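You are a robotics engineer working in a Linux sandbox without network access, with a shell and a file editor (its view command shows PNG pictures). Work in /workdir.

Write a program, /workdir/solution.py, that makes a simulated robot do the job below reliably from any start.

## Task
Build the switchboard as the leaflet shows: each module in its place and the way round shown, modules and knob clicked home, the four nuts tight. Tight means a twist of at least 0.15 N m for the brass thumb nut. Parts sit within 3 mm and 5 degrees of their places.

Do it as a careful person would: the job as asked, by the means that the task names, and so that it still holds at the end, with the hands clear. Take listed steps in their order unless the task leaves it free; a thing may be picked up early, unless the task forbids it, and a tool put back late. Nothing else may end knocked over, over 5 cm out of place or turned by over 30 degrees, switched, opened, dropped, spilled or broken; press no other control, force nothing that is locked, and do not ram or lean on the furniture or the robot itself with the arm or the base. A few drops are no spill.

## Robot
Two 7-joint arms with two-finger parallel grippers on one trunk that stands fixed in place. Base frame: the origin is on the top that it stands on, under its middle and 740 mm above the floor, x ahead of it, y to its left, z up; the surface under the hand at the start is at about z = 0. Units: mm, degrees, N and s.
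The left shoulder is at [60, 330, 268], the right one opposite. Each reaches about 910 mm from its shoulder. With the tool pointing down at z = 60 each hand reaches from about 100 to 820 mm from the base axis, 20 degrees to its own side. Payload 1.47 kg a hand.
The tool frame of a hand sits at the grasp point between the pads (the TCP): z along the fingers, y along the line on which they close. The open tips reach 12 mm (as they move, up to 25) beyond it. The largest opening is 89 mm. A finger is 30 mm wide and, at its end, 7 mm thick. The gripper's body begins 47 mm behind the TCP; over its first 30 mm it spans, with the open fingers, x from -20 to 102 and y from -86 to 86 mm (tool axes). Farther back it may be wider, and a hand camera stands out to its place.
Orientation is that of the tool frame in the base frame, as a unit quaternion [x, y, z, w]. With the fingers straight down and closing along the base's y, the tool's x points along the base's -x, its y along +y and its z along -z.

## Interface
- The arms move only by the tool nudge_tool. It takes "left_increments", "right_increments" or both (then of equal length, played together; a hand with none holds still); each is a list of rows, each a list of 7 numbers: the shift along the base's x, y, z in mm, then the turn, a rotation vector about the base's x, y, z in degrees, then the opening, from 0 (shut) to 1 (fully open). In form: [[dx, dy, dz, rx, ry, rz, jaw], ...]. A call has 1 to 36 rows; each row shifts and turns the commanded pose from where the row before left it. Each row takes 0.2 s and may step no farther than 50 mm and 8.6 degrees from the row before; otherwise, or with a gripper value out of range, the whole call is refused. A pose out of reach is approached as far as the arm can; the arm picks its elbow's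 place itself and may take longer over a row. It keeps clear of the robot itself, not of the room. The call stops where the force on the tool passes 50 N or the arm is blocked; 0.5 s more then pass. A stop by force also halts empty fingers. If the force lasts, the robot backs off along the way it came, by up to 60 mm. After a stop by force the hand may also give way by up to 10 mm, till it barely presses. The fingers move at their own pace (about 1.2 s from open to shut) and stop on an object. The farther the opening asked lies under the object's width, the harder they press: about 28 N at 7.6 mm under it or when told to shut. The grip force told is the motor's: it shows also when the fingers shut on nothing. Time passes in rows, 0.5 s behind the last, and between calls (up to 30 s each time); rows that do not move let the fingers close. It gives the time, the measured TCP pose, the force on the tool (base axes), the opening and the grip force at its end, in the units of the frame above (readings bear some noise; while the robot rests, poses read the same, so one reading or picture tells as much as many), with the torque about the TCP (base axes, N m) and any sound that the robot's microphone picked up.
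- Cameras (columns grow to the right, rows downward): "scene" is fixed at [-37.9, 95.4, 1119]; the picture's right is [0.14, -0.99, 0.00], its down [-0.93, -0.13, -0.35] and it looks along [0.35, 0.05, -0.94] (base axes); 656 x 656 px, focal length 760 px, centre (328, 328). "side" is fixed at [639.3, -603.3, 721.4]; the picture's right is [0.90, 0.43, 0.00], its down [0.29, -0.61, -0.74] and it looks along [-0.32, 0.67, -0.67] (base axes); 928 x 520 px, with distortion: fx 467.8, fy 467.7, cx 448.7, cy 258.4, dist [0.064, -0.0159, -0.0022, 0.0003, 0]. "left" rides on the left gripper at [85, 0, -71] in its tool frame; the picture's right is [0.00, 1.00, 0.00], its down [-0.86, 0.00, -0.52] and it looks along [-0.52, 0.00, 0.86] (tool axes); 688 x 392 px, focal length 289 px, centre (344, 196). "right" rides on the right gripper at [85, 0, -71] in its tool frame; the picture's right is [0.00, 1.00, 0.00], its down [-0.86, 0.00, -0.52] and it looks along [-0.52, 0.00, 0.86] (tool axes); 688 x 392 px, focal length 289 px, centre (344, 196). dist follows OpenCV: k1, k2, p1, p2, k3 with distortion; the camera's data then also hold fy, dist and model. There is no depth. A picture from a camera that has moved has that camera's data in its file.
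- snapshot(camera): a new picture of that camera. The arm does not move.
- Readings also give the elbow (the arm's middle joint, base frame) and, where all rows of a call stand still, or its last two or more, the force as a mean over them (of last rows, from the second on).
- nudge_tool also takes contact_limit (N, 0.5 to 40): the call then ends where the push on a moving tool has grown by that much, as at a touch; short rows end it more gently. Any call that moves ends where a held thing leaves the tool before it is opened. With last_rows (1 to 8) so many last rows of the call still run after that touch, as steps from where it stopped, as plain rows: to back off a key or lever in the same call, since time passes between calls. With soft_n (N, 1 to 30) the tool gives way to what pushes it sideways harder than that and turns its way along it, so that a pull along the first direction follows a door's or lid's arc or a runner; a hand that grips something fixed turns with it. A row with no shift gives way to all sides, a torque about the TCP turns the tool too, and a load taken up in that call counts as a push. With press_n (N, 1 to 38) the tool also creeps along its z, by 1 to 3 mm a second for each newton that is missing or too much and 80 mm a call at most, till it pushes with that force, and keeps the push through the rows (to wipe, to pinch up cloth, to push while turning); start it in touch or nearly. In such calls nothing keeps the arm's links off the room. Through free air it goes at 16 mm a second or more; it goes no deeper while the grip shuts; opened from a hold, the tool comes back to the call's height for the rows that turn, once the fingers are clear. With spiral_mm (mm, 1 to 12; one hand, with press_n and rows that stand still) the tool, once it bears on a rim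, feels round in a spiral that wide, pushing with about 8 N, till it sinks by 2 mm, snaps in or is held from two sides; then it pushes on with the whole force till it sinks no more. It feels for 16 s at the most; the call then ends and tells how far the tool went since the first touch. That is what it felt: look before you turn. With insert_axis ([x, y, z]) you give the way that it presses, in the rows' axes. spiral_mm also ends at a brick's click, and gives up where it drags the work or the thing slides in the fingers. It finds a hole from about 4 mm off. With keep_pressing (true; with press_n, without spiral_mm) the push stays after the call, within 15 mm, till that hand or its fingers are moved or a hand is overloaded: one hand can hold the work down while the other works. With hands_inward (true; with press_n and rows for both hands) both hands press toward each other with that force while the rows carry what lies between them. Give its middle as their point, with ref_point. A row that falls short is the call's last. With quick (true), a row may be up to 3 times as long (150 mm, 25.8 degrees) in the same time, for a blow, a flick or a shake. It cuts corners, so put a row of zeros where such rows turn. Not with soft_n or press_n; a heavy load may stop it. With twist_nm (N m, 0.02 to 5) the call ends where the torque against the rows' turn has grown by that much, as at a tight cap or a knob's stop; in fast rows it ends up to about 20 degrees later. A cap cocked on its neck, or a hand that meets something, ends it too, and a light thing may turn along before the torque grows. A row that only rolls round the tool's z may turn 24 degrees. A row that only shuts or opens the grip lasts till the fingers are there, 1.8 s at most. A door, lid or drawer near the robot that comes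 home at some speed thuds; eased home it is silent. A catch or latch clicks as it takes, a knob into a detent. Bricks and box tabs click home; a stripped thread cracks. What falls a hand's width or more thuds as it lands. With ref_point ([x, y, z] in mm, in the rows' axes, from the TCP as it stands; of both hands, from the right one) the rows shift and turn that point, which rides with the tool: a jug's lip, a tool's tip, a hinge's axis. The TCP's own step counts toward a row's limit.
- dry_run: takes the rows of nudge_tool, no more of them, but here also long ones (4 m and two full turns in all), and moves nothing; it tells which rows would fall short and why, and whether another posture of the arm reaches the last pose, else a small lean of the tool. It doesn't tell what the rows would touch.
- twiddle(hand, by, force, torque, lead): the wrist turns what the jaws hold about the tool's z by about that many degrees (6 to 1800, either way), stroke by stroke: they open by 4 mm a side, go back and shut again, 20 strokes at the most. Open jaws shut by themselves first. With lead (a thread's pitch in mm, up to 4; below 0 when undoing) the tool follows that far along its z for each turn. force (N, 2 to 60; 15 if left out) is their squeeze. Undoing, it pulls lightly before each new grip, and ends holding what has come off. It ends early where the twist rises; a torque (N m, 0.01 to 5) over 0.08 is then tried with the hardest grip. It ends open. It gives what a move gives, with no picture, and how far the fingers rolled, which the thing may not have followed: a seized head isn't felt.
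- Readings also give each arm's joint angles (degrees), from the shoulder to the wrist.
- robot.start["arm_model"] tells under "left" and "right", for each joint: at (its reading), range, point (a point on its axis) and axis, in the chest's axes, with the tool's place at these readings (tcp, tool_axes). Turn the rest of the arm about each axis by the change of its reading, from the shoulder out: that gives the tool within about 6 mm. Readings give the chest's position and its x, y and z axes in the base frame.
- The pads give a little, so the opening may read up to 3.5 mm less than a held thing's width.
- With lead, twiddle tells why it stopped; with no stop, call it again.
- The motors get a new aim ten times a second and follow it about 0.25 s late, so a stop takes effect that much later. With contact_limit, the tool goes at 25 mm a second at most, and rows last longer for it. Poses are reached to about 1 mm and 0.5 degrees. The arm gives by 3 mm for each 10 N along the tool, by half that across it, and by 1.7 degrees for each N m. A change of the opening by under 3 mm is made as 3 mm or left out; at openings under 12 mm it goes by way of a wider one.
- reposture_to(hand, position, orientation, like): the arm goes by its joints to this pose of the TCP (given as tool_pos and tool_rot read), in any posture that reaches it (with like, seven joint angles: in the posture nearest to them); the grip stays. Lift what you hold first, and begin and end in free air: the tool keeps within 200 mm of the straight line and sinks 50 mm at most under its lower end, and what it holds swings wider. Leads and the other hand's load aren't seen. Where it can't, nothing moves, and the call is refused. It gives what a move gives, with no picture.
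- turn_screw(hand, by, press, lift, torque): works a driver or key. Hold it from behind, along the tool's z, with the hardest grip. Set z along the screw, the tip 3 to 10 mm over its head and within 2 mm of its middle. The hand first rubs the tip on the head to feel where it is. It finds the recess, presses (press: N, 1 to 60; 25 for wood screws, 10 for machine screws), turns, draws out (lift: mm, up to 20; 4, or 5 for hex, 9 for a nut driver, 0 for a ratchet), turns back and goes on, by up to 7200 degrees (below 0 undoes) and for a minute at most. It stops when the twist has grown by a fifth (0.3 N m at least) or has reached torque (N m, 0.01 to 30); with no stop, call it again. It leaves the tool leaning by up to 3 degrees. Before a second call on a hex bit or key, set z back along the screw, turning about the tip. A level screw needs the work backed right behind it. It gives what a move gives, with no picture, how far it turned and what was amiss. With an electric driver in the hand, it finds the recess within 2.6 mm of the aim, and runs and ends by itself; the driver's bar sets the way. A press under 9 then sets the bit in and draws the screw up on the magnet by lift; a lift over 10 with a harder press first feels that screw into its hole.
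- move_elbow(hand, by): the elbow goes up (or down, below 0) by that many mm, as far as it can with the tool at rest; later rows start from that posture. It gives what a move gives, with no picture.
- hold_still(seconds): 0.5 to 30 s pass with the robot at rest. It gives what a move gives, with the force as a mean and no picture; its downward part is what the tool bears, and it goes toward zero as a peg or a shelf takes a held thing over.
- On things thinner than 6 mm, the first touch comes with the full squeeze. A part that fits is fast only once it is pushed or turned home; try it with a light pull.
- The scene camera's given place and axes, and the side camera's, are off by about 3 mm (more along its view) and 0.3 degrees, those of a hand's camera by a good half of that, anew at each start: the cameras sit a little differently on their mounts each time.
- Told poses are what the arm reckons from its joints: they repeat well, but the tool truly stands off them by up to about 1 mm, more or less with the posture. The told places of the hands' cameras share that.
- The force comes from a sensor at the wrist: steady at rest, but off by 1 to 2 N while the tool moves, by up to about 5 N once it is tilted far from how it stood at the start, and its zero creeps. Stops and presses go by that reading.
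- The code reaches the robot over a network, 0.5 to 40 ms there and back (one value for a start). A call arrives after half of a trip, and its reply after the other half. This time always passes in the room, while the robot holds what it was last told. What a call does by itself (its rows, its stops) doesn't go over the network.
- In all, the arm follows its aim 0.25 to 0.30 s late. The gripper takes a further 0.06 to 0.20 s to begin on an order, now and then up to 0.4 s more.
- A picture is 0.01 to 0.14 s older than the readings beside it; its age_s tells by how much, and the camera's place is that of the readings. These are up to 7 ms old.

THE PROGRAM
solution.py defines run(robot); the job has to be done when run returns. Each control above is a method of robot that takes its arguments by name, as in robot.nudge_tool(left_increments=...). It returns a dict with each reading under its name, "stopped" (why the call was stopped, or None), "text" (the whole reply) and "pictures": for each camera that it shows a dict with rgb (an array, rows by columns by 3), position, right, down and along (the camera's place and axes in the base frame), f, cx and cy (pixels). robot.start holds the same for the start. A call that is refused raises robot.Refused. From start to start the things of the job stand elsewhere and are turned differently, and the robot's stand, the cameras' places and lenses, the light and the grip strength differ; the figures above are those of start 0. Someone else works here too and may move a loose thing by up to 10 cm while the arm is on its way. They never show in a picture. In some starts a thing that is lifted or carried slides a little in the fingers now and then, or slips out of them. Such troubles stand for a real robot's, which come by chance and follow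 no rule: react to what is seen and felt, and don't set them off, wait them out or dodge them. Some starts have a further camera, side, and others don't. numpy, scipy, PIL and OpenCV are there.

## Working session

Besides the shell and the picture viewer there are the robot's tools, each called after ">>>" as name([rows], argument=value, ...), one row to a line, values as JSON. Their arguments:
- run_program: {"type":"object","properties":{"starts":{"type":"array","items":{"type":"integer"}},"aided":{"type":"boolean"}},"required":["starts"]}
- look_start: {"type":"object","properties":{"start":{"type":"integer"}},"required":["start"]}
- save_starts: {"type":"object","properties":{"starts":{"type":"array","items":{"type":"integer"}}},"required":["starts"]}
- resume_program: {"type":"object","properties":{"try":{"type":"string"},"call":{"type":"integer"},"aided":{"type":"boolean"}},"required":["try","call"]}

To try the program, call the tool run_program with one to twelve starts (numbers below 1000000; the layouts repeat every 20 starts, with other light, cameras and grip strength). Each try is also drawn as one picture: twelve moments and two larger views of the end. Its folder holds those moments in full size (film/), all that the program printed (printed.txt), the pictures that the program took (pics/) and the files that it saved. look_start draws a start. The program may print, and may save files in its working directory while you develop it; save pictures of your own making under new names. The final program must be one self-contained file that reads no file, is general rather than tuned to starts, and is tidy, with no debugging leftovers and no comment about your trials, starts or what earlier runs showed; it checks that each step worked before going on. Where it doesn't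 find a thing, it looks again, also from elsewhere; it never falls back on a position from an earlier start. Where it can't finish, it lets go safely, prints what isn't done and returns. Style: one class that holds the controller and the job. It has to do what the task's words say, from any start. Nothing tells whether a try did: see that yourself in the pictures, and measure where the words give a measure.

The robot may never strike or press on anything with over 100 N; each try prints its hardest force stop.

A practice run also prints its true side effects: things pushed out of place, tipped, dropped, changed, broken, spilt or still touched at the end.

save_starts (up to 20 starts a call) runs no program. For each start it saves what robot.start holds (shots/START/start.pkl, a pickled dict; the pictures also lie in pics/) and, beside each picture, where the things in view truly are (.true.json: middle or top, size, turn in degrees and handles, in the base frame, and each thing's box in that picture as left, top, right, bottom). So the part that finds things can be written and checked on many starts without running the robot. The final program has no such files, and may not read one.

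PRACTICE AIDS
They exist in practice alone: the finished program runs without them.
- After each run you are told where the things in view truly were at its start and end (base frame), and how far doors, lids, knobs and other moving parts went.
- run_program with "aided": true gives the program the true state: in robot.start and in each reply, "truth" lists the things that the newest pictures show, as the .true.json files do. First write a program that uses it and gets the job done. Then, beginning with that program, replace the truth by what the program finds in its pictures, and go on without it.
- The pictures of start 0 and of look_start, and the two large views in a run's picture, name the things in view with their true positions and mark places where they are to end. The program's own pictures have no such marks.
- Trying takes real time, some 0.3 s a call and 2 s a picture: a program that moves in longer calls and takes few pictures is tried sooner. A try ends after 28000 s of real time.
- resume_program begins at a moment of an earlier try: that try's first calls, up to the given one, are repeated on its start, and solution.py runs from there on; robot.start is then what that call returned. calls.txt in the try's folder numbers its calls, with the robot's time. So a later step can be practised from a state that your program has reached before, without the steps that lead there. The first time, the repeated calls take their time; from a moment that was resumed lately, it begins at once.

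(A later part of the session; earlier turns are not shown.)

```bash
cd /workdir; cat src/e3_job.py
```

```text
    # ------------------------------------------------------------ planning

    def open_spots(self, part, obstacles):
        """Places on the table with room for a part, the best first, and the extra cost of each."""
        spots = np.array(list(product(range(180, 660, 20), np.arange(*self.table[:, 1], 20)[4:-3], [0])))
        spots = np.vstack([centre(part) * (1, 1, 0), spots])
        room = np.min([distance(solid, spots + UP * 12) for solid in obstacles], axis=0)
        detour = norm(spots - centre(part)) + norm(spots - centre(self.board))
        costs, chosen = (detour - detour.min()) / 1200 + (80 - room).clip(0) / 150, []
        for i in np.argsort(costs):
            if room[i] > ELBOW_ROOM and len(chosen) < 24 and all(norm(spots[i] - spots[j]) > 55 for j in chosen):
                chosen.append(i)
        return spots[chosen], costs[chosen]

    def resting_places(self, part, reserved):
        """For each way that a part can rest, the poses in which it can be set down, each with its extra cost."""
        obstacles = self.obstacles(self.hand, [part]) + [footprint(frame) for frame in reserved]
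        if part.kind in PLATES:
            stand = nearest_like("cover", self.stands[PLATES.index(part.kind)], part.frame)
            frames = [stand @ pose(shift * (0.6, 1, 0)) for shift in lattice(50, 25) if norm(difference(stand, part.frame)) < 160]
            return [(pose(), [(frame, 0) for frame in frames if clearance(rim(frame, 30), obstacles) > 10])]
        spots, costs = self.open_spots(part, obstacles)
        return [(rest, [option for frames in placed(rest, spots, range(0, 360, 30)) for option in zip(frames, costs)])
                for rest in rests_of(part.kind) if len(spots)]

    def grasp_effort(self, step, kind, obstacles):
        """How hard it is to have the hand at a step's place, with the part held as the step has it."""
        tool = step.frame @ step.grasp.tool
        raised = off_the_table(tool, step.grasp.width)
        slack = 5 if kind in PLATES else 12 if step.stage == "put" and (kind in ROUND or step.frame[2, 2] < 0.9) else 0.5
        if raised[2, 3] - tool[2, 3] > slack:
            return np.inf
        effort = self.effort(step.hand, raised, step.grasp.opening, obstacles) + abs(tool[2, 1])
        if kind == "nut" and step.stage == "fit" and effort < np.inf:
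            effort += 150 / (self.free_roll(step.hand, tool, obstacles) + 1e-9) - 1
        return effort

    def free_side(self, seat, among, within):
        """Which way along the row a seat has none of these modules fitted close beside it: 0 for both ways or neither."""
        gaps = [x - seat[0, 3] for kind, x, y, _ in set(STEPS) - set(self.to_do) if kind in among and y == seat[1, 3]]
        return -sum(np.sign(gap) for gap in gaps if abs(gap) < within)

    def steps_after(self, step, kind, grasps, goals, places):
        """The steps that can follow one, each with its extra cost and the least number of moves still left."""
        if step.stage == "put":
            for hand, grasp in product(HANDS, grasps):
                if is_workable(step.frame @ grasp.tool):
                    left = 1 if grasp.fits else 2 + int(grasp.tool[2, 2] > -0.45) + int(grasp.tool[2, 2] > 0.9)
                    yield Record(stage="pick", hand=hand, grasp=grasp, frame=step.frame), grasp.cost + 0.1 * (hand != step.hand), left
            return
        for goal in goals if step.grasp.fits else ():
            yield Record(stage="fit", hand=step.hand, grasp=step.grasp, frame=goal), 1, 0
        rolled = pose(yaw=-step.grasp.side * (kind in ROUND))
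        for rest, options in places:
            extra, left = 1 + 0.2 * (not is_usual(kind, rest)), 1 + int(rest[2, 2] < 0.9) + int(rest[2, 2] < -0.5)
            for frame, detour in options if is_workable(rest @ rolled @ step.grasp.tool) else ():
                yield Record(stage="put", hand=step.hand, grasp=step.grasp, frame=frame @ rolled), extra + detour, left

    def plan(self, part, seat, reserved=()):
        """The first of the easiest moves that take a part to its seat, or None.

        The search goes best first over picks and puts, and works out a step's effort only when its turn comes.
        With reserved, the poses that the board is to go through, the first move puts the part out of their way.
        """
        turns = (0, 180) if part.kind == "grid" else like_turns(part.kind)
        goals = [[self.board.frame, *reserved][-1] @ seat @ pose(yaw=turn) for turn in turns]
        obstacles = {(hand, last): self.obstacles(hand, [part, self.board] if last else [part])
                     for hand, last in product(HANDS, (False, True))}
        grasps = grasps_of(part.kind, self.free_side(seat, WIDE + NARROW, 35) if part.kind in NARROW else 0)
        places, order, reached, known = self.resting_places(part, reserved), count(), set(), {}

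        def effort(step):
            key = step.stage, step.hand, step.grasp.opening, ((step.frame @ step.grasp.tool).round(2) + 0).tobytes()
            if key not in known:
                known[key] = self.grasp_effort(step, part.kind, obstacles[step.hand, step.stage == "fit"])
            return known[key]

        easiest = min(effort(Record(stage="fit", hand=hand, grasp=grasp, frame=goal))
                      for hand, grasp, goal in product(HANDS, grasps, goals) if grasp.fits)
        queue = [(0, -1, Record(stage="put", hand=self.hand, frame=part.frame, cost=0, weighed=True, first=None))]
        while queue and easiest < np.inf and len(known) < 8000:
            rank, _, step = heappop(queue)
            state = (step.hand, id(step.grasp), not step.first) if step.stage == "pick" else (step.stage, step.frame.tobytes(), not reached)
            if state in reached:
                continue
            if not step.weighed:
                step.cost, step.weighed = step.cost + effort(step), True
                if step.cost < np.inf:
                    heappush(queue, (rank + effort(step) - 0.2, next(order), step))
                continue
            if step.stage == "fit":
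                return Record(part=part, whole_cost=step.cost, **vars(step.first or step))
            for new, extra, left in self.steps_after(step, part.kind, grasps, goals if step.first or not reserved else [], places):
                new.cost, new.weighed = step.cost + extra, False
                new.first = step.first or (step if reached and step.stage == "put" else None)
                heappush(queue, (new.cost + (1.3 * left + easiest if left else 0) + 0.2, next(order), new))
            reached.add(state)
        return None

    def free_roll(self, hand, tool, obstacles):
        """How far the hand can roll clockwise from this pose, up to one stroke."""
        arm, joints = self.arms[hand], posture(self.arms[hand], tool)
        for angle in range(15, 151, 15):
            rolled = joints + np.eye(7)[6] * arm.sense * angle
            if strain(arm, rolled) == np.inf or self.room(hand, rolled, 35, obstacles) < 0:
                return angle - 15
        return 150

    def next_move(self, kind, seat):
        """A part of this kind and the move to make with it, if any: a fallen one comes first, then the easiest to fit."""
        parts, moves, goal = self.seek(kind), [], (self.board.frame @ seat)[:3, 3]
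        parts.sort(key=lambda part: (part is not self.fallen, part.frame[2, 2] < 0.9, norm(centre(part) - goal)))
        for part in parts:
            move = self.plan(part, seat)
            if part is self.fallen or move and move.whole_cost < (1.8 if part.frame[2, 2] > 0.9 else 2.8):
                return part, move
            moves += [move] if move else []
        move = min(moves, key=lambda move: move.whole_cost, default=None)
        return move.part if move else parts[0], move

    def way_out(self, part):
        """A pinch, and the shift with it that takes a hemmed-in or fallen part to an open spot on the table."""
        obstacles = {hand: self.obstacles(hand, [part]) for hand in HANDS}
        lowest = centre(part) * (1, 1, 0) + UP * apply(part.frame, shape_of(part.kind).corners)[:, 2].min()
        shifts = [spot - lowest for spot in self.open_spots(part, obstacles[self.hand])[0]
                  if norm(spot - lowest) > 30 and all(norm(spot - arm.foot) > 230 for arm in self.arms.values())]
        weighed = ((pinch.cost + self.effort(hand, pinch.tool, pinch.opening, obstacles[hand], (-2, 0)), hand, pinch)
                   for pinch in (pinches_of(part) if part.kind in STOCK else ()) for hand in HANDS)
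        options = islice((option for option in weighed if option[0] < np.inf), 30)
        for (_, hand, pinch), shift in product(sorted(options, key=lambda option: option[0]), shifts):
            if self.effort(hand, off_the_table(shifted(pinch.tool, shift), pinch.opening), pinch.opening, obstacles[hand]) < np.inf:
                return hand, pinch, shift
        raise RuntimeError(f"there is no way to take the {part.kind} to its place")

    # ------------------------------------------------------------ getting the board into reach

    def spare_reach(self, board):
        """By how much the places still to be filled are farther from the arms' feet and the mast than is needed."""
        places = apply(board, [(x, y, 0) for _, x, y, _ in self.to_do])
        return (norm(places[:, None] - [*(arm.foot for arm in self.arms.values()), (0, 0, 0)]) - (225, 225, 175)).min()

    def in_the_way(self, course):
        """The small parts that the board would crowd in going through these poses."""
        parts = [thing for thing in self.loose if thing.kind in STOCK]
        before, *after = (distance(footprint(frame), np.reshape([centre(part) for part in parts], (-1, 3)))
                          for frame in (self.board.frame, *course))
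        return [part for part, crowded in zip(parts, np.min(after, 0) < np.minimum(before, ELBOW_ROOM) - 3) if crowded]

    def board_course(self):
        """The poses through which to slide the board into reach, with the least way and the least to clear.

        A board that has been put down on top of something goes back to where it last stood level.
        """
        if self.board.frame[2, 2] < np.cos(np.radians(2)):
            back = difference(upright(self.board.frame), self.level_board)
            return [*stepped(self.board.frame[None], np.outer((1 / 3, 2 / 3, 1), back), np.zeros(3))[0], self.level_board]
        self.board.frame = self.level_board = upright(self.board.frame)
        if self.spare_reach(self.board.frame) > -10:
            return None
        fixed = self.obstacles(self.hand, [self.board, *(thing for thing in self.loose if thing.kind in STOCK)])
        steps = np.array([[*shift, 0, 0, turn] for shift in lattice(160, 8) for turn in range(-45, 46, 9)])
        costs = np.maximum(norm(steps[:, :3]) / 50, np.abs(steps[:, 5]) / 30) + norm(steps) / 200
        courses = np.stack([stepped(self.board.frame[None], steps * share, np.zeros(3))[0] for share in (1 / 3, 2 / 3, 1)], 1)
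        best, least = None, np.inf
        for cost, course in ((costs[i], courses[i]) for i in np.argsort(costs)):
            if cost < least and self.spare_reach(course[-1]) > 0:
                cost += sum(1 if part.frame[2, 2] > 0.9 else 0.3 for part in self.in_the_way(course))
                if cost < least and min(clearance(rim(frame, 15), fixed) for frame in course) > 8:
                    best, least = list(course), cost
        return best

    def slide_board(self, course):
        """Sets one part out of the board's way or, if there is none, slides the board along its course."""
        for part in self.in_the_way(course):
            if move := self.plan(part, next(pose(place) for kind, *place in STEPS if kind == part.kind), course):
                self.pick(move)
                return self.set_down(move.frame)
        if self.in_the_way(course):
            raise RuntimeError("there is no way to make room for the board")
        options = []
        for hand, grasp in product(HANDS, grasps_of(self.board.kind)):
            tools, obstacles = [frame @ grasp.tool for frame in (self.board.frame, *course)], self.obstacles(hand, [self.board])
            cost = max(self.effort(hand, tool, grasp.opening, obstacles) for tool in tools) + grasp.cost + 0.1 * (hand != self.hand)
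            if cost < np.inf and np.ptp([posture(self.arms[hand], tool)[6] for tool in tools]) < 120:
                options.append(Record(part=self.board, hand=hand, grasp=grasp, cost=cost))
        if not options:
            raise RuntimeError("there is no way to slide the board")
        self.slide(min(options, key=lambda option: option.cost), course)

    # ------------------------------------------------------------ taking, carrying and setting down

    def take_hold(self, move):
        """Looks at a thing from above and grips it, if it still lies as the move has it; returns its pose in the hand."""
        part, grasp, kind, planned = move.part, move.grasp, move.part.kind, move.part.frame
        name = "board" if part is self.board else kind
        self.use(move.hand)
        self.failures.append((self.hand, planned @ grasp.tool))
        if self.arm.opening != grasp.opening:
            self.set_fingers(grasp.opening)
        self.travel(shifted(planned @ grasp.tool, UP * HOVER))
        seen = self.confirms(part)
        if not seen or part is self.fallen and kind in STOCK:
            self.forget(part)
        if not seen:
            raise RuntimeError(f"the {name} wasn't seen where it lay")
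        frame = nearest_like(kind, part.frame, planned)
        if part.kind != kind or norm(difference(planned, frame)) > 10:
            self.failures.pop()
            raise RuntimeError(f"the {name} lies otherwise than it seemed")
        tool = off_the_table(frame @ grasp.tool, grasp.width)
        joints = posture(self.arm, tool)
        if joints is None or self.room(self.hand, joints, grasp.opening, self.obstacles(self.hand, [part])) < -1.5:
            raise RuntimeError(f"there is no room to take the {name}")
        self.nudge(shifted(tool, UP * 40))
        if self.nudge(tool, stride=5, contact_limit=6):
            raise RuntimeError(f"the fingers met something at the {name}")
        self.set_fingers(0)
        if abs(self.reading("width") - grasp.width) > 2.5:
            self.set_fingers(grasp.opening)
            raise RuntimeError(f"the fingers didn't close on the {name}")
        self.failures.pop()
        return inverse(tool) @ frame

    def lift(self, part, grasp, grip):
        self.held = Record(kind=part.kind, grasp=grasp, grip=grip, origin=self.arm.aim @ grip)
        self.forget(part)
        self.rise(HOVER)

    def pick(self, move):
        self.lift(move.part, move.grasp, self.take_hold(move))

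    def slide(self, move, course):
        """Grips the board or a plate, and draws it through these poses without lifting it."""
        grip = self.take_hold(move)
        for frame in course:
            if self.nudge(frame @ inverse(grip), stride=6, contact_limit=14):
                break
        move.part.frame = shifted(upright(self.tool() @ grip), UP * course[-1][2, 3])
        self.let_go(move.grasp.opening)
        self.rise(HOVER)
        self.confirms(move.part)

    def lift_out(self, part):
        """Pinches a part that no proper grasp can take, and puts it where there is more room, to be looked at anew."""
        hand, pinch, shift = self.way_out(part)
        self.use(hand)
        self.failures.append((hand, pinch.tool))
        self.set_fingers(pinch.opening)
        self.travel(shifted(pinch.tool, UP * HOVER))
        place = centre(part)
        in_place = self.confirms(part) and norm(centre(part) - place) < 4
        self.forget(part)
        if not in_place or self.nudge(shifted(pinch.tool, (centre(part) - place) * (1, 1, 0)), stride=5, contact_limit=6):
            raise RuntimeError(f"the {part.kind} couldn't be pinched")
        self.set_fingers(0)
        if self.reading("width") < 8:
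            raise RuntimeError(f"the fingers didn't close on the {part.kind}")
        tool = self.arm.aim
        self.lift(part, Record(width=self.reading("width"), opening=pinch.opening), inverse(tool) @ part.frame)
        self.travel(shifted(tool, shift + UP * HOVER))
        self.release_at(shifted(tool, shift), shifted(part.frame, shift))
        self.forget(self.loose[-1])

    def carry_over(self, place, on_board):
        """Brings the held thing above a place on the table or the board; returns the tool's pose down there."""
        def goal():
            return (self.board.frame @ place if on_board else place) @ inverse(self.held.grip)

        height = HOVER + 10 * (self.held.kind in PLATES) - place[2, 3] if on_board else HOVER
        for _ in range(4):
            self.travel(shifted(goal(), UP * height))
            if not on_board:
                self.look()
            elif not self.confirms(self.board):
                raise RuntimeError("the board wasn't seen where it stood")
            if norm(difference(self.arm.aim, shifted(goal(), UP * height))) < 8:
                self.nudge(shifted(goal(), UP * height))
                self.tare = np.array(self.reading("contact_force"))
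                return goal()
        raise RuntimeError(f"the {self.held.kind} didn't come to rest over its place")

    def set_down(self, frame):
        held, tool = self.held, self.carry_over(frame, False)
        if clearance(apply(frame, shape_of(held.kind).corners), [bounding_block(t.kind, t.frame) for t in self.loose]) < 2:
            raise RuntimeError(f"the place for the {held.kind} is taken")
        self.release_at(tool, frame)

    def release_at(self, tool, frame):
        held = self.held
        self.nudge(shifted(off_the_table(tool, held.grasp.width), UP * 30), contact_limit=8)
        self.nudge(off_the_table(shifted(tool, UP * -2), held.grasp.width), stride=4, contact_limit=3)
        self.let_go(held.grasp.opening)
        self.loose.append(Record(kind=held.kind, frame=frame, quality=0.5, seen_from=HOVER))
        self.rise(HOVER)

    def get_clear(self):
        """Lifts the hand over everything; what it still holds goes back where it came from, or else straight down."""
        if self.tool()[2, 3] < 105:
            self.nudge(shifted(self.tool(), UP * (135 - self.tool()[2, 3])))
        if self.held:
            with suppress(RuntimeError, self.robot.Refused):
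                self.travel(shifted(self.held.origin @ inverse(self.held.grip), UP * HOVER))
        if self.held:
            frame = self.tool() @ self.held.grip
            drop = UP * (self.held.origin[2, 3] - frame[2, 3])
            self.release_at(shifted(self.tool(), drop), shifted(frame, drop))

    # ------------------------------------------------------------ fitting the parts

    def height_over(self, goal):
        return self.tool()[2, 3] - goal[2, 3]

    def bear_down(self, goal, above, most):
        """Pushes down in small steps, until low enough, a snap or this force.

        The hand gives way sideways, and draws in toward its arm's foot as the arm bends outward under the load.
        """
        inward = unit((self.arm.foot - goal[:3, 3])[:2])
        for _ in range(45):
            push = self.force()
            if self.snapped or push[2] > most or self.height_over(goal) < above:
                break
            down = 2 if 8 < push[2] < 30 else 1.2
            aside = (0.11 * push[:2]).clip(-1.2, 1.2) + 0.2 * down * inward * (push[2] > 5)
            self.nudge(shifted(self.arm.aim, [*aside, -down]))

    def insert(self, place):
        """Lowers the held part into its place on the board, feeling for the way in if need be, and lets it go.

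        A narrow module is tight in its slot, so once it is in the mouth it is pushed on in one stroke.
        """
        kind, goal = self.held.kind, self.carry_over(place, True)
        above, engaged, most, opening = INSERTION[kind]
        self.lost_at = goal[:3, 3]
        touched = self.nudge(shifted(goal, UP * above), stride=4, contact_limit=6 if kind in PLATES else 3.5)
        if kind in NARROW and self.height_over(goal) < engaged + 1:
            self.nudge(shifted(goal, 3 * unit(self.arm.foot - goal[:3, 3]) - UP * 15), stride=5, contact_limit=30)
            self.nudge(self.tool())
        if not self.snapped:
            self.follow_board()
        if touched:
            self.bear_down(goal, above + 0.7, most)
        if self.height_over(goal) > engaged:
            self.nudge(self.tool())
            self.rows(np.zeros(6), 5, press_n=max(most, 9), spiral_mm=3, insert_axis=[0, 0, -1])
            self.arm.aim = self.tool()
            self.follow_board()
        if self.height_over(goal) > engaged:
            raise RuntimeError(f"the {kind} didn't go into its place")
        self.let_go(opening)

    def reach_for(self, kind, place):
        """Brings a hand over a part that sits in its place, and round it if it is a nut."""
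        frame = self.board.frame @ place
        steps = [Record(stage="fit", hand=hand, grasp=grasp, frame=frame)
                 for hand, grasp in product(HANDS, grasps_of(kind)) if grasp.fits]
        step = min(steps, key=lambda step: self.grasp_effort(step, kind, self.obstacles(step.hand, [self.board])))
        self.use(step.hand)
        self.set_fingers(step.grasp.opening)
        self.travel(shifted(frame @ step.grasp.tool, UP * 50))
        if kind == "nut":
            self.nudge(shifted(frame @ step.grasp.tool, UP * 4), stride=4, contact_limit=4)

    def touch(self, point, opening):
        """Lifts the fingers off a part and feels down onto a point of it; returns the tool's pose if it is home."""
        self.rise(24)
        self.set_fingers(opening)
        home = tool_pose(point + UP * tip_reach(opening), tool_numbers(self.arm.aim)[3])
        self.nudge(shifted(home, UP * 19))
        self.tare = np.array(self.reading("contact_force"))
        if not self.nudge(shifted(home, UP * -5), stride=4, contact_limit=3) or self.height_over(home) > 16:
            raise RuntimeError("the part isn't felt in its place")
        return home

    def press_on(self, kind, seat, along):
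        """Presses a module or the knob with the fingertips, astride what stands out of its face; says if it is low enough."""
        top = {"knob": KNOB_TOP, "rocker": 30.5}.get(kind, CAP_TOP)
        aside = 4 * self.free_side(seat, NARROW, 25)
        home = self.touch(apply(self.board.frame @ seat, (aside, along, top)), {"fan": 20, "lamp": 22, "breaker": 33}.get(kind, 0))
        unloaded = self.arm.aim
        self.bear_down(home, -3, 41)
        height = self.height_over(home)
        self.nudge(unloaded)
        return height < 2

    def click_home(self, kind, seat):
        return any(self.press_on(kind, seat, along) and self.snapped for along in (0, 3, -3))

    def lay_flat(self, kind, seat):
        """Feels whether a plate has slid all the way down its studs, and helps it if it hasn't."""
        for _ in range(3):
            home = self.touch(apply(self.board.frame, (0, 0, GRID_TOP if kind == "grid" else COVER_TOP)), 0)
            if self.height_over(home) < 1.8:
                return True
            self.rows(np.zeros(6), 5, press_n=12, spiral_mm=2)
            self.arm.aim = self.tool()
        return False

    def screw_down(self, kind, seat):
        """Turns the nut between the fingers until it is tight, and feels whether it is down on the cover."""
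        start = self.arm.aim
        stroke = max(30, self.free_roll(self.hand, start, self.obstacles(self.hand, [self.board])))
        for _ in range(3300 // stroke):
            tight = "rose to the torque" in self.command("twiddle", hand=self.hand, by=stroke, lead=0.8, torque=0.2)
            self.arm.aim, self.arm.opening = self.tool(), 31
            if tight:
                self.set_fingers(36)
                return self.height_over(self.touch(apply(self.board.frame @ seat, UP * NUT_TOP), 0)) < 2
            back = wrap(tool_numbers(start)[3] - tool_numbers(self.arm.aim)[3])
            self.rows([0, 0, 0, *(self.arm.aim[:3, 2] * -back)], int(abs(back) / 22) + 1)
            self.arm.aim = self.tool()
        return False

    # ------------------------------------------------------------ the job

    def bring(self, kind, seat):
        """Makes one move toward having a part of this kind in its place; returns its pose on the board once it is."""
        if self.board.seen_from == np.inf:
            return self.find_board()
        if (place := self.dropped_in(kind, seat)) is not None:
            self.reach_for(kind, place)
            return place
        if course := self.board_course():
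            return self.slide_board(course)
        part, move = self.next_move(kind, seat)
        if not move:
            return self.lift_out(part)
        if move.stage == "put" and kind in PLATES:
            return self.slide(move, [move.frame])
        place = pose(seat[:3, 3], round(heading((inverse(self.board.frame) @ move.frame)[:, 0]) / 30) * 30)
        self.pick(move)
        if move.stage == "put":
            return self.set_down(move.frame)
        self.insert(place)
        return place

    def do_step(self, kind, seat):
        """Makes one move toward fitting a part of this kind, and says whether it is fitted."""
        if (place := self.bring(kind, seat)) is None:
            return False
        self.doubts += 1
        if not (self.lay_flat if kind in PLATES else self.screw_down if kind == "nut" else self.click_home)(kind, seat):
            if self.doubts < 5:
                raise RuntimeError(f"the {kind} didn't go home")
            self.faults.append(f"a {kind} isn't home")
        if kind == "grid":
            self.board.frame = self.board.frame @ shifted(place, -place[:3, 3])
        self.board.kind, self.snapped, self.doubts = max(self.board.kind, STEPS.index(self.to_do.pop(0)) + 1), False, 0
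        return True

    def check_modules(self):
        """Puts modules that a jolt has thrown out back on the list; if there are any, presses the others home again."""
        views = list(self.look_round(self.board.frame[:3, 3], 260))
        fitted = [step for step in STEPS[1:] if step not in self.to_do]
        gone = [(kind, *place) for kind, *place in fitted if not shows_module(views, kind, self.board.frame @ pose(place))]
        self.to_do, self.jolted = sorted(self.to_do + gone, key=STEPS.index), False
        for kind, *place in (step for step in fitted if gone and step not in gone):
            self.reach_for(kind, pose(place))
            if not any(self.press_on(kind, pose(place), along) for along in (0, 3, -3)):
                self.faults.append(f"a {kind} was jolted and isn't home")
            self.snapped = False
            self.get_clear()
        return True

    def persist(self, action, *arguments):
        """Repeats an action, each time with the hand free and clear, until it says that it is done."""
        self.failures = []
        for _ in range(24):
            try:
                self.get_clear()
                if action(*arguments):
                    return True
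            except (RuntimeError, self.robot.Refused) as setback:
                print(f"Trying again: {setback}.")
        return False

    def fit_parts(self):
        while self.to_do:
            kind, *place = self.to_do[0]
            if not self.persist(self.do_step, kind, pose(place)):
                self.faults.append(f"the {kind} and the parts after it aren't fitted")
                return
            if self.jolted and 1 < self.board.kind <= len(SLOTS) + 1:
                self.persist(self.check_modules)

    def build(self):
        if self.persist(self.survey, cycle((300, 350, 270))):
            self.fit_parts()
        else:
            self.faults.append("the box and the plates weren't found, so nothing is fitted")
        for finish in (self.get_clear, self.park):
            with suppress(RuntimeError, self.robot.Refused):
                finish()
        print("Not done: " + "; ".join(self.faults) + "." if self.faults else "The switchboard is built.")


def run(robot):
    Switchboard(robot).build()
```

```bash
cd /workdir; cat src/e2_looks.py
```

```text
    # ------------------------------------------------------------ looking

    def view(self, picture, solids):
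        """A picture of the hand at work made ready for use, without its fingers and these solids."""
        view = make_view(picture, self.arm.mount)
        fingers = [apply(self.tool(), corners(finger)) for finger in finger_blocks(round(self.reading("width")))]
        for points in fingers + [corners(solid) for solid in solids]:
            view.usable[silhouette(view, points, 3)] = 0
        weigh_colours(view, self.arm.hue)
        view.hand = self.hand
        return view

    def snapshot(self):
        picture = self.robot.snapshot(camera=self.hand)["pictures"][self.hand]
        return self.view(picture, [*self.robot_blocks(self.hand), column(self.arm.foot, 66, 0, 330)])

    def snapshot_from(self, tool):
        self.travel(tool)
        return self.snapshot()

    def measure_table(self, view):
        places = on_level(view, np.argwhere(view.mat)[::7, ::-1], 0)[:, :2]
        low, high = np.percentile(places, (0.05, 99.95), axis=0)
        self.table = np.array([np.minimum(self.table[0], low), np.maximum(self.table[1], high)])

    def close_off(self, view):
        """Leaves out of the search what lies beyond the table or behind the leaflet."""
        outline = oblong(self.table[1, 0], np.ptp(self.table[:, 1]), self.table[1, 0] / 2, self.table[:, 1].mean())
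        view.open &= silhouette(view, ring(outline, 0), 0)
        view.open[covered(view, "leaflet", self.leaflet.frame, 12)] = 0

    def lookouts(self, height):
        """Poses from which the cameras see all of the table, each with its hand."""
        right, left = self.table[:, 1]
        for hand, outer, inner in (("left", left - 220, 60), ("right", right + 220, -60)):
            inner += (left + right) / 2
            for x, y, lean in ((490, outer, 0), (430, outer, 19), (430, inner, 19), (490, inner, 0)):
                yield hand, camera_at((x, y, height), 180, lean)

    def survey(self, heights):
        """Finds everything on the table from the next of these heights, and how the cameras sit on their mounts."""
        views = []
        for hand, tool in self.lookouts(next(heights)):
            self.use(hand)
            self.arm.mount = np.eye(4)
            with suppress(RuntimeError):
                views.append(self.snapshot_from(tool))
        across = np.arange(self.table[0, 1] + 80, self.table[1, 1] - 80, 30)
        self.leaflet = find_large(views, "leaflet", list(product(range(450, 680, 25), across, [0])), [0])
        for view in views:
            self.close_off(view)
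        found = [find_large(views, kind, list(product(range(100, 600, 30), across, [height])))
                 for kind, height in ((0, 0), ("grid", STRIP_TOP), ("cover", STRIP_TOP))]
        if any(thing.quality < 0.18 or thing.match < 0.4 for thing in found):
            raise RuntimeError("the box and the plates weren't all seen")
        self.board, *self.loose = found
        self.stands = [plate.frame for plate in self.loose]
        for hand in reversed(HANDS):
            self.calibrate(hand)
        for view in views:
            view.camera = view.camera @ self.arms[view.hand].mount
            self.find_parts(view)
        return True

    def calibrate(self, hand):
        """Looks at a plate from three turns of the wrist alone, and fits the camera's mount to that."""
        self.use(hand)
        base, obstacles, options = self.arm.foot, self.obstacles(hand), []
        for plate, out in product(self.loose, (0, 50, 100)):
            place = plate.frame[:3, 3] + out * unit((plate.frame[:3, 3] - base) * [1, 1, 0]) + UP * 156
            tools = [tool_pose(place, heading(place - base) + 180 + turn) for turn in (-110, 0, 110)]
            cost = sum(self.effort(hand, tool, FULL_OPENING, obstacles) for tool in tools) + out / 300 + norm(place - base) / 300
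            options.append((cost, plate, tools))
        for _, plate, tools in sorted(options, key=lambda option: option[0])[:3]:
            with suppress(RuntimeError):
                views = [self.snapshot_from(tool) for tool in tools]
                frame, mount, quality = fit_mount(views, shape_of(plate.kind), self.refound(views, plate).frame)
                if quality > 0.45:
                    plate.frame, self.arm.mount = frame, mount
                    return

    def large_things(self):
        return [thing for thing in [self.board, *self.loose] if thing.kind not in STOCK]

    def forget(self, thing):
        self.loose, self.lost_at = [other for other in self.loose if other is not thing], centre(thing)

    def refound(self, views, thing):
        """A known thing fitted anew; a large one that isn't where it was is sought round about, level or tilted."""
        if thing is self.fallen:
            return judged(views, thing.kind, thing.frame, 3, 4)
        found = identified(views, thing, 1.3)
        if thing.kind in ROUND or thing.kind in STOCK and found.quality < 0.55:
            other = recognise(views, centre(thing), STOCK if found.quality < 0.55 else [thing.kind])
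            # From straight above, a nut in shadow looks upright either way up.
            unclear = other.kind == thing.kind == "nut" and unit(views[0].camera[:3, 3] - centre(thing))[2] > 0.975
            return other if other.score > (2.5 if unclear else 1.3) * found.score else found
        for freedom in (FLAT, ANYHOW) if thing.kind not in STOCK else ():
            if not is_sound(found):
                moved_to = find_large(views, thing.kind, upright(thing.frame)[:3, 3] + UP * STRIP_TOP * (thing.kind in PLATES)
                                      + lattice(120, 30), freedom=freedom)
                found = moved_to if moved_to.shown > 0.5 and moved_to.quality > 0.35 else found
        return found

    def follow_up(self, view, thing, least_shown=0.6):
        """Fits a small part anew if the view shows it well; forgets it if it is gone."""
        now = appraised([view], thing.kind, thing.frame, thing.quality)
        if now.shown > least_shown and now.seen_from < 450 and (now.match < 0.4 or now.seen_from < max(230, 0.8 * thing.seen_from)):
            now = self.refound([view], thing)
            if is_sound(now):
                vars(thing).update(vars(now))
            elif now.match < 0.4:
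                return self.forget(thing)
        view.open[covered(view, thing.kind, thing.frame, 5)] = 0

    def find_parts(self, view, wanted=None):
        """Brings the list of small parts up to date with what a view shows; the wanted one may be partly hidden."""
        parts = sorted((thing for thing in self.loose if thing.kind in STOCK),
                       key=lambda thing: norm(centre(thing) - view.camera[:3, 3]))
        if any(thing is self.fallen for thing in parts):
            self.follow_up(view, self.fallen)
        for points in [corners(solid).clip((-np.inf, -np.inf, 0)) for solid in stand_blocks(self.stands)] + [
                apply(thing.frame, shape_of(thing.kind).corners) for thing in self.large_things()]:
            view.open[silhouette(view, points, 5)] = 0
        for thing in parts:
            if thing is not self.fallen:
                self.follow_up(view, thing, 0.3 if thing is wanted else 0.6)
        tried = []
        while places := [place for place in blobs(view, 450) if all(norm(place - other) > 20 for other in tried)]:
            tried.append(places[0])
            thing = recognise([view], places[0])
            if is_sound(thing) and thing.shown > 0.7:
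                self.loose = [other for other in self.loose if norm(centre(other) - centre(thing)) > 20] + [thing]
                view.open[covered(view, thing.kind, thing.frame, 5)] = 0

    def check_grip(self, view):
        """Measures how the held thing sits in the fingers, and takes it out of the view.

        Most likely it is as deep in them as it was taken; else it has slid down. A fan may be a quarter turn off.
        """
        held, tool, fits = self.held, self.tool(), []
        starts = [(x, z, (2.5, 2, 3) if z else (2, 0.4, 0.6)) for x in (-5, 0, 5) for z in (0, 4, 9)] + [(0, 4, (14, 14, 21))]
        for (x, z, slack), turn in product(starts, (0, 90) if held.kind == "fan" else (0,)):
            grip, quality = fit_in_hand(view, shape_of(held.kind), tool, shifted(held.grip @ pose(yaw=turn), (x, 0, z)), slack)
            worth = quality + appraised([view], held.kind, tool @ grip, quality).match / 2
            across, _, along = grip[:3, 3] - held.grip[:3, 3]
            fits.append((worth + 0.15 * (not z) - turn / 1200 + 0.02 * min(0, along) - 0.025 * abs(across), worth, grip))
        _, worth, grip = max(fits, key=lambda fit: fit[0])
        if worth < 0.45:
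            raise RuntimeError(f"the {held.kind} doesn't sit in the fingers as it should")
        held.grip = grip

    def look(self, wanted=None, measure=True):
        """Takes a picture and brings all that it shows up to date; what it bore out gets a new seen_from."""
        view = self.snapshot()
        if self.held:
            if measure:
                self.check_grip(view)
            hidden = covered(view, self.held.kind, self.tool() @ self.held.grip, 3)
            view.usable[hidden] = view.open[hidden] = 0
        self.close_off(view)
        for thing in self.large_things():
            now = appraised([view], thing.kind, thing.frame, thing.quality)
            if now.pixels > 12000 and (now.seen_from < min(330, 0.85 * thing.seen_from) or now.shown > 0.5 and now.match < 0.3):
                found = self.refound([view], thing)
                if is_sound(found):
                    found.frame = nearest_like(thing.kind, found.frame, thing.frame)
                vars(thing).update(vars(found) if is_sound(found) else {"match": now.match})
        self.find_parts(Record(**{**vars(view), "open": view.open.copy()}), wanted)
        return view

    def confirms(self, thing, measure=True):
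        """Looks, and says whether that showed the thing."""
        thing.seen_from = np.inf
        self.look(thing, measure)
        return thing.seen_from < np.inf

    def follow_board(self):
        """Makes sure, with a part lowered to it, that the board hasn't been moved away meanwhile."""
        before = Record(**vars(self.board))
        if not self.confirms(self.board, False) and self.board.match > 0.12:
            self.board.seen_from = before.seen_from
        if self.board.seen_from == np.inf or norm(difference(before.frame, self.board.frame)) > 12:
            raise RuntimeError("the board has been moved")

    def look_round(self, place, height):
        """Two views down on a place from different sides, by the hand that gets them more easily.

        Where there is no room for them, they are taken from nearer to the table's middle.
        """
        inward, options = unit(np.subtract((430, self.table[:, 1].mean()), place[:2])), []
        first_yaw = next(self.first_yaws)
        for back, hand in product((0, 70, 140), HANDS):
            obstacles, over = self.obstacles(hand), (*(place[:2] + back * inward), height)
            tools = {yaw: camera_at(apply(pose(over, yaw), (60, 0, 0)), yaw) for yaw in range(first_yaw, 360, 45)}
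            costs = {yaw: self.effort(hand, tool, self.arms[hand].opening, obstacles) for yaw, tool in tools.items()}
            options += [(costs[a] + costs[b] + back / 35 + 0.3 * (hand != self.hand) - abs(wrap(a - b)) / 900, hand, tools[a], tools[b])
                        for a, b in product(tools, tools) if abs(wrap(a - b)) >= 90]
        cost, hand, *tools = min(options, key=lambda option: option[0])
        if cost == np.inf:
            raise RuntimeError("there is no room to look from")
        self.use(hand)
        for tool in tools:
            self.travel(tool)
            yield self.look()

    def parts(self, kind):
        return [thing for thing in self.loose if thing.kind == kind]

    def is_missing(self, kind):
        return len(self.parts(kind)) < sum(other == kind for other, *_ in self.to_do)

    def note_fallen(self, thing):
        self.fallen = thing
        self.loose.append(thing)

    def inspect(self, kind, place):
        """Looks round a place for a missing part; if it isn't flat on the table, then lying anyhow, far and near."""
        for height, reach in ((280, 150), (220, 20)):
            views = []
            for view in self.look_round(place, height):
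                if not self.is_missing(kind):
                    return
                views.append(view)
            for view, thing in product(views, self.loose):
                if thing.kind in STOCK:
                    view.open[covered(view, thing.kind, thing.frame, 1)] = 0
            places = place * (1, 1, 0) + lattice(reach, 10 if kind in STOCK else 20)
            for thing in self.large_things():
                beneath = distance(bounding_block(thing.kind, thing.frame), places + UP * 17) < 0
                places[beneath, 2] = 50 if thing is self.board else 19
            found = find_askew(views, kind, places, self.large_things())
            if not found:
                return
            place = centre(found)
        self.note_fallen(found)

    def dropped_in(self, kind, seat):
        """The pose on the board of a part that was lost over its place and sits in it, if one does.

        A module that is cocked there, or that stays high though it was pressed, counts as fallen.
        """
        goal = self.board.frame @ seat
        if not self.is_missing(kind) or norm((self.lost_at - goal[:3, 3])[:2]) > 45:
            return None
        views, engaged = list(self.look_round(goal[:3, 3], 220)), INSERTION[kind][1]
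        goals = [self.board.frame @ seat @ pose(yaw=turn) for turn in ((0, 180) if kind == "grid" else (0,))]
        found = best_of(tipped(views, kind, shifted(goal, UP * engaged * share)) for goal, share in product(goals, (0.1, 0.4, 0.7)))
        if not (self.is_missing(kind) and is_sound(found) and found.match > 0.4):
            return None
        for goal in goals:
            offset = difference(goal, nearest_like(kind, found.frame, goal))
            highest = 4 if kind in WIDE + NARROW and self.doubts > 1 else engaged
            if norm(offset[:2]) < 3 and -3 < offset[2] < highest and norm(offset[3:5]) < 9 and abs(offset[5]) < 16:
                return inverse(self.board.frame) @ goal
        if kind in WIDE + NARROW and found.quality > 0.5 and norm((centre(found) - goal[:3, 3])[:2]) < 6:
            self.note_fallen(found)
        return None

    def find_board(self):
        """Looks round the board's last place, and farther and farther from it, until it is seen."""
        for offset in sorted(lattice(100, 100), key=norm):
            with suppress(RuntimeError, self.robot.Refused):
                if any(self.board.seen_from < np.inf for _ in self.look_round(self.board.frame[:3, 3] + offset, 290)):
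                    return
        raise RuntimeError("the board wasn't found")

    def seek(self, kind):
        """The loose parts of a kind. A missing one is sought where it was lost, then outward over all the table."""
        right, left = self.table[:, 1]
        stations = product((200, 400, 600), np.linspace(right + 150, left - 150, 5), [0]) if self.vain_searches < 3 else ()
        for place in sorted([self.lost_at] * 2 + [*map(np.array, stations)], key=lambda place: norm(place - self.lost_at)):
            if self.is_missing(kind):
                for thing in self.loose:
                    thing.seen_from = np.inf
                with suppress(RuntimeError, self.robot.Refused):
                    self.inspect(kind, place)
        self.vain_searches += self.is_missing(kind)
        if not self.parts(kind):
            raise RuntimeError(f"no {kind} was found")
        return self.parts(kind)
```

```bash
cd /workdir/dev; for f in offline.py drops.py t41.py t40.py t34.py rp.py e18.py t39.py; do echo "## $f"; cat $f; done
```

```text
## offline.py
from sol import *
import json
from multiprocessing import Pool
cv2.setNumThreads(1)
def truth_of(n):
    seen={}
    for f in glob.glob(f'/workdir/shots/{n}/pics/*.true.json'):
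        for t in json.load(open(f))['things']: seen[t['name'],tuple(t['centre'])]=t
    return [true_frame(t) for t in seen.values()]
class Fake:
    class Refused(Exception): pass
    def __init__(s,n): s.start=pickle.load(open(f'/workdir/shots/{n}/start.pkl','rb'))
class Dry(Switchboard):
    swings=0
    def put(s,T,q=None):
        q=posture(s.arm,T) if q is None else q
        s.readings=dict(s.readings); h=s.hand
        s.readings[h+'_tool_pos']=T[:3,3]; s.readings[h+'_tool_rot']=Rotation.from_matrix(T[:3,:3]).as_quat(); s.readings[h+'_joint angles']=q; s.readings['stopped']=None
    def command(s,control,**k):
        if control=='reposture_to': s.swings+=1; q=np.array(k['like']); s.put(forward(s.arm,q)[0],q)
        else: s.put(s.arm.aim)
        s.readings[s.hand+'_width']=s.arm.opening or s.want
        return ''
    def look(s,wanted=None,measure=True):
        for t in s.loose+[s.board]: t.seen_from=100
    def take_hold(s,m):
        s.want=m.grasp.width; s.m=m
        s.out.append(f"{str(m.part.kind)[:3]}{m.hand[0].upper()}{'' if m.stage=='fit' else '~'}{m.whole_cost:.1f}" if m.part is not s.board else f'BOX{m.hand[0]}{m.cost:.1f}'); return super().take_hold(m)
    def slide_board(s,c):
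        d=difference(s.board.frame,c[-1]); s.out.append(f'[{norm(d[:3]):.0f}/{d[5]:.0f}]'); return super().slide_board(c)
    def do_step(s,*a):
        try: return super().do_step(*a)
        except RuntimeError: s.out.append('!'); raise
    def follow_board(s): pass
    def lift_out(s,p): s.out.append(f'LIFT {p.kind} {p.frame[:2,3].round()} {p.frame[2,2]:.1f}'); pinch,shift=s.way_out(p); p.frame=shifted(p.frame,shift)
    def click_home(s,kind,seat): s.arm.opening=0; s.rise(30); return True
    lay_flat=screw_down=click_home
    def height_over(s,g): return 0
    def survey(s,h):
        n=s.n; rng=np.random.default_rng(n+s.seed)
        for hand,T in s.lookouts(300): s.use(hand); s.travel(T)
        th=[Record(kind=0 if k=='box' else k,frame=T,quality=1,seen_from=300) for k,T in truth_of(n)]
        s.board=[t for t in th if t.kind==0][0]; s.loose=[t for t in th if t.kind!=0]; s.stands=[t.frame for t in s.loose if t.kind in PLATES]
        s.leaflet=Record(frame=pose((567,s.table[:,1].mean()+rng.uniform(-15,15),0)))
        while sum(t.kind=='nut' for t in s.loose)<4:
            p=np.array([rng.uniform(330,520),s.table[:,1].mean()+rng.uniform(-400,400),10])
            if clearance(p[None],s.obstacles('left'),60)>40: s.loose.append(Record(kind='nut',frame=pose(p*[1,1,0]),quality=1,seen_from=300))
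        return True
def one(n):
    import io,contextlib
    d=Dry(Fake(n)); d.n=n; d.seed=0; d.out=[]; t=time.time(); b=io.StringIO()
    with contextlib.redirect_stdout(b):
        try: d.build()
        except Exception as e:
            import traceback; print(traceback.format_exc()[-200:])
    return f"{n} t{time.time()-t:.0f} sw{d.swings} {' '.join(d.out)} {sorted(set(b.getvalue().splitlines())) if '!' in d.out else b.getvalue().strip()}"
if __name__=='__main__':
    for r in Pool(2).imap(one,list(map(int,sys.argv[1:])) or range(20)): print(r,flush=True)
## drops.py
"""random drops: can the planner deal with them?"""
from offline import *
def trial(a):
    n,seed=a; rng=np.random.default_rng(seed*20+n); d=Dry(Fake(n)); d.n=n; d.seed=0; d.out=[]; d.survey(None)
    kind=rng.choice(['nut','nut','knob','rocker','rocker','socket','fan','lamp','breaker']); num=[k for k,*_ in STEPS].index(kind)
    if (c:=d.board_course()): d.board.frame=c[-1]
    for k,*_ in STEPS[:num]: p=d.parts(k)[0]; d.forget(p)
    d.loose=[t for t in d.loose if distance(footprint(d.board.frame),centre(t)[None])[0]>25]; d.board.kind=num; d.to_do=list(STEPS[num:])
    if d.parts(kind): d.forget(d.parts(kind)[0])
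    ri=rng.integers(len(rests_of(kind))); rest=rests_of(kind)[ri]; obs=d.obstacles('left')
    while 1:
        p=d.board.frame[:3,3]+[*rng.uniform(-230,230,2),0]; T=pose(p,rng.uniform(0,360))@rest
        gap=clearance(apply(T,shape_of(kind).faces[:,:3]),obs,60)
        if 0<gap<50 and p[0]>150 and distance(footprint(d.board.frame),p[None])[0]>0: break
    part=Record(kind=kind,frame=T,quality=1,seen_from=100); d.loose.append(part); t=time.time()
    m=d.plan(part,pose(STEPS[num][1:]))
    note=''
    for _ in range(2):
        if m: break
        try: pinch,shift=d.way_out(part)
        except RuntimeError: note+=' STUCK'; break
        note+=f' drag {shift[:2]}'; part.frame=shifted(part.frame,shift); m=d.plan(part,pose(STEPS[num][1:]))
    return f"{n},{seed} {kind} rest {ri} at {p[:2].round()} gap {gap:.0f} board {distance(footprint(d.board.frame),p[None])[0]:.0f} t {time.time()-t:.0f} "+(f"cost {m.whole_cost:.1f}" if m else 'NONE')+note
if __name__=='__main__':
    R=list(Pool(2).imap(trial,list(product(range(20),range(int(sys.argv[1]))))))
    print(len(R),'trials'); print('\n'.join(r for r in R if 'NONE' in r)); print('dragged',sum('drag' in r for r in R),'slow',sum(int(r.split(' t ')[1].split()[0])>8 for r in R))
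## t41.py
import sys; A=sys.argv[1:]; sys.argv=['x']
from rp import *
def last_state(run):
    n=max(int(g.split('_')[-1][:-4]) for g in glob.glob(f'/workdir/runs/{run}/state_*.pkl'))
    s=Switchboard.__new__(Switchboard); s.robot=R(); vars(s).update(pickle.load(open(f'/workdir/runs/{run}/state_{n}.pkl','rb'))); s.arm=s.arms[s.hand]; s.failures=[]; return s
if __name__=='__main__':
  for a in A:
    s=last_state('031_start'+a); kind=s.to_do[0][0]; print('==',a,kind,show(s.board))
    for p in s.parts(kind):
        print(show(p),'fallen' if p is s.fallen else '', 'in board',apply(inverse(s.board.frame),centre(p)).round(),'feet',[round(norm(centre(p)-a.foot)) for a in s.arms.values()])
        if kind in STOCK:
            t=time.time(); P=s.pinches(p); print(' pinches',len(P),round(time.time()-t),[(q.hand,tool_numbers(q.tool).round(),q.opening) for q in P[:2]])
            for what,drop in (('board',[s.board]),):
                b=s.board; s.board=Record(kind=0,frame=pose((600,0,0))); print('  without board',len(s.pinches(p))); s.board=b
    print([tool_numbers(f@DOWNWARD).round() for f in s.stands])
## t40.py
"""true state of the things near the board at each look_round, in the board's frame: RUN_startS [from call]"""
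import sys; A=sys.argv[1:]; sys.argv=['x']
from sol import *
for a in A:
    run,*fr=a.split(':'); tr=pickle.load(open(f'/workdir/runs/031_start{run}/truths.pkl','rb')); last=None; print('==',run)
    for n,things in tr.items():
        if fr and not int(fr[0])<=n<=int(fr[1] if len(fr)>1 else 9999): continue
        g=[t for t in things if t['name'].startswith('module')]
        if not g: continue
        G=pose((*g[0]['centre'][:2],0),g[0]['yaw']); out=[]
        for t in things:
            k=NAMES[t['name'].split()[0]]; p=apply(inverse(G),t['centre'])
            if k in STOCK and abs(p[0])<175 and abs(p[1])<135:
                home=any(kk==k and abs(x-p[0])<2 and abs(y-p[1])<2 for kk,x,y in SLOTS) and p[2]<48 and t['tilt']<4
                if not home: out.append(f"{k} {p.round().astype(int).tolist()} yaw {wrap(t['yaw']-g[0]['yaw']):.0f} tilt {t['tilt']}")
        o='; '.join(out)+(f" GRID z {g[0]['centre'][2]} tilt {g[0]['tilt']}" if g[0]['tilt'] else '')
        if o!=last: print(n,o)
        last=o
## t34.py
import sys; A=sys.argv[1:]; sys.argv=['x']
from rp import *
run,kind=A[0],A[1]; place=np.array([float(v) for v in A[2].split(',')]+[0]); reach=int(A[3]); views=[]
for c in A[4:]:
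    s,pic=scene(run,int(c)); views.append(s.look())
print(show(s.board)); print([ (t.kind,centre(t).round()) for t in s.loose if t.kind==kind])
for view, thing in product(views, s.loose):
    if thing.kind in STOCK: view.open[covered(view, thing.kind, thing.frame, 1)] = 0
places = place + lattice(reach, 10)
for thing in s.large_things():
    beneath = distance(bounding_block(thing.kind, thing.frame), places + UP * 17) < 0
    places[beneath, 2] = 50 if thing is s.board else 19
telling=[discounted(v,s.large_things()) for v in views]
t=time.time(); fr=search(telling,kind,places,range(0,360,30),ANYHOW); print('t',time.time()-t)
turns = [0] if kind in ROUND else range(0, 360, 90 if kind in WIDE else 180)
c=sorted((judged(telling, kind, f @ pose(yaw=turn), 2.5, 6, ANYHOW) for f in fr for turn in turns),key=lambda t:-t.score)
for f in fr[:4]: print(' guess',tool_numbers(f@DOWNWARD).round())
for x in c[:4]: print(show(x),round(x.score))
found=judged(views,kind,c[0].frame,1.5,3,ANYHOW); print('final',show(found),is_sound(found),[ (round(a.match,2),round(a.shown,2)) for a in (appraised([v],kind,found.frame,found.quality) for v in telling)])
sheet([draw(v,[(shape_of(kind),found.frame)],scale=1) for v in views],2)
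if os.environ.get('MORE'):
    faces=shape_of(kind).faces[:120]
    for rest in rests_of(kind):
        starts=[]
        for frames in placed(rest,places,range(0,360,30)): starts+=list(frames[np.argsort(-support(telling,faces,frames)[0])[:3]])
        res=climb(telling,kind,np.array(starts),np.repeat((4,10),3)*ANYHOW,3,260)
        for sc,f in res[:3]:
            b=best_of(judged(telling, kind, f @ pose(yaw=turn), 2.5, 6, ANYHOW) for turn in turns)
            print(round(sc),tool_numbers(f@DOWNWARD).round(),'->',show(b),round(b.score))
    v=telling[0]; cv2.imwrite('/workdir/pics/a.png',np.hstack([(127+127*v.evidence[MATERIALS.index(m)])*v.open for m in ('white','black')]))
## rp.py
"""replay of a look: s,pic=scene(run,call)"""
from sol import *
import json,re,__main__
from PIL import Image
def load(f):
    d=json.load(open(f[:-4]+'.json')); d['rgb']=np.array(Image.open(f).convert('RGB')); return d
class R:
    class Refused(Exception): pass
def scene(run,call):
    d=f'/workdir/runs/{run}'; L=open(d+'/log.txt').read().split('\n')
    snaps=[int(l.split()[0][1:]) for l in L if l.endswith(' snapshot')]
    f=sorted(glob.glob(d+'/pics/*.png'),key=lambda f:int(os.path.basename(f).split('_')[0]))[-len(snaps):][snaps.index(call)]
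    pic=load(f); hand=f.split('_')[-1][:-4]
    s=Switchboard.__new__(Switchboard); s.robot=R(); s.robot.snapshot=lambda camera:{'pictures':{camera:pic}}
    if os.path.exists(d+'/looks.pkl'):
        vars(s).update(pickle.loads(pickle.load(open(d+'/looks.pkl','rb'))[call])); s.arm=s.arms[s.hand]; return s,pic
    n=max(k for k in (int(g.split('_')[-1][:-4]) for g in glob.glob(d+'/state_*.pkl')) if k<call)
    vars(s).update(pickle.load(open(f'{d}/state_{n}.pkl','rb'))); s.hand=hand; s.arm=s.arms[hand]
    i=L.index(f'  #{call} snapshot'); prev=[l for l in L[:i] if ' F ' in l][-1]; w=float(prev.split(' w ')[1].split()[0])
    cam=pose(pic['position']); cam[:3,:3]=Rotation.from_matrix(np.c_[pic['right'],pic['down'],pic['along']]).as_matrix()
    c=pose(CAMERA_PLACE); a=np.radians(CAMERA_LEAN); c[:3,:3]=np.array([[0,1,0],[-np.cos(a),0,-np.sin(a)],[-np.sin(a),0,np.cos(a)]]).T
    v=[float(x) for x in prev.split(' F ')[0].split()[-6:]]; T=tool_pose(v[:3],*v[3:])
    s.readings={hand+'_tool_pos':T[:3,3],hand+'_tool_rot':Rotation.from_matrix(T[:3,:3]).as_quat(),hand+'_width':w}; s.arm.aim=T
    g=[l for l in L[i:i+12] if l.startswith('    grip')]
    if float(prev.split(' g ')[1].split()[0])>10 and w>5 and g:
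        j=max(k for k in range(i) if L[k].startswith('  move')); mv=L[j]
        tool0=[float(x) for x in mv.split('from')[1].split('to')[0].split()]; T0=tool_pose(tool0[:3],*tool0[3:])
        part=min(s.loose,key=lambda t:norm(centre(t)[:2]-apply(T0,(0,0,20))[:2]))
        gr=min(grasps_of(part.kind),key=lambda q:norm(difference(part.frame@q.tool,T0)))
        s.loose=[t for t in s.loose if t is not part]; s.held=Record(kind=part.kind,grasp=gr,grip=inverse(gr.tool),origin=part.frame)
    return s,pic
def show(t): return f"{t.kind} {tool_numbers(t.frame@DOWNWARD).round(1)} q {t.quality:.2f} m {t.match:.2f} shown {t.shown:.2f} from {t.seen_from:.0f}"
if __name__=='__main__':
    ims=[]
    for a in sys.argv[1:]:
        run,call=a.split(':'); s,pic=scene(run,int(call)); v=s.snapshot(); items=[]
        if s.held:
            try: s.check_grip(v)
            except RuntimeError as e: print(e)
            items.append((shape_of(s.held.kind),s.tool()@s.held.grip))
        s.close_off(v); b=s.board; now=appraised([v],b.kind,b.frame,b.quality); print(a,s.held and s.held.kind,show(now)); now=identified([v],b); print('   ->',show(now))
        ims.append(draw(v,items+[(shape_of(b.kind),now.frame)],scale=1.25))
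    sheet(ims,2)
## e18.py

class Dropper(Spy):
    def carry_over(s,place,on_board):
        goal=super().carry_over(place,on_board); n=s.board.kind
        if on_board and n in s.plan_drops:
            s.plan_drops.remove(n); kind=s.held.kind; r=s.rng.choice([8,20,40,65]); a=s.rng.uniform(0,6.3)
            s.nudge(shifted(s.arm.aim,[r*np.cos(a),r*np.sin(a),0])); wide=s.held.grasp.opening; s.held=None; s.set_fingers(wide); s.rows(np.zeros(6),4)
            s.lost_at=s.tool()[:3,3]; log('LET FALL',kind,r,'after',s.robot.n); s.began=s.robot.n
            raise RuntimeError(f'let {kind} fall')
        return goal
    def look_round(s,p,h):
        for v in super().look_round(p,h):
            tr=s.robot.truth; tr=tr['things'] if isinstance(tr,dict) else tr
            s.truths[s.robot.n]=tr
            yield v
    def do_step(s,kind,seat):
        if s.board.kind>=15: raise KeyboardInterrupt
        return super().do_step(kind,seat)
    def inspect(s,k,place):
        s.searches[s.board.kind]=s.searches.get(s.board.kind,0)+1
        if s.searches[s.board.kind]>7: log('GIVE UP'); raise KeyboardInterrupt
        return super().inspect(k,place)
    def get_clear(s):
        if s.robot.n>1200 or time.process_time()>500: raise KeyboardInterrupt
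        return super().get_clear()
    def insert(s,place):
        n=s.robot.n; super().insert(place); log('INSERTED',s.board.kind,'snapped',s.snapped,'calls',s.robot.n-n)
def run(robot):
    s=Dropper(Wrap(robot)); s.rng=np.random.default_rng(int(abs(robot.start['pictures']['scene']['position'][0])*1000)); s.truths={}; s.searches={}
    s.plan_drops=[int(s.rng.integers(2,5)),int(s.rng.integers(7,10)),int(s.rng.integers(11,13)),13]
    try: s.build()
    except KeyboardInterrupt: pass
    except Exception: print(traceback.format_exc()[-700:]); log(traceback.format_exc())
    pickle.dump(LOOKS,open('looks.pkl','wb')); pickle.dump(s.truths,open('truths.pkl','wb')); log('END',s.faults,s.board.kind,'cpu',time.process_time())
## t39.py
"""crops of the board from looks: RUN_startS:call ..."""
import sys; A=sys.argv[1:]; sys.argv=['x']
from rp import *
ims=[]
for a in A:
    run,call,*at=a.split(':'); s,pic=scene(run if '_' in run else '031_start'+run,int(call)); v=make_view(pic,s.arm.mount)
    c=np.array([float(x) for x in at[0].split(',')]) if at else s.board.frame[:3,3]+UP*46
    p=project(v,apply(inverse(v.camera),c[None]))[0].astype(int); r=60 if at else 135
    im=(255*(pic['rgb'][:,:,::-1]/255.)**0.7).astype(np.uint8); im=cv2.copyMakeBorder(im,400,400,400,400,0); p=p.clip(-200,800)+400
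    im=cv2.resize(im[p[1]-r:p[1]+r,p[0]-r:p[0]+r],(400,400),interpolation=cv2.INTER_CUBIC); cv2.putText(im,a[:12],(4,16),0,0.55,(0,255,255),1); ims.append(im)
sheet(ims,3 if len(ims)>4 else 2)
```

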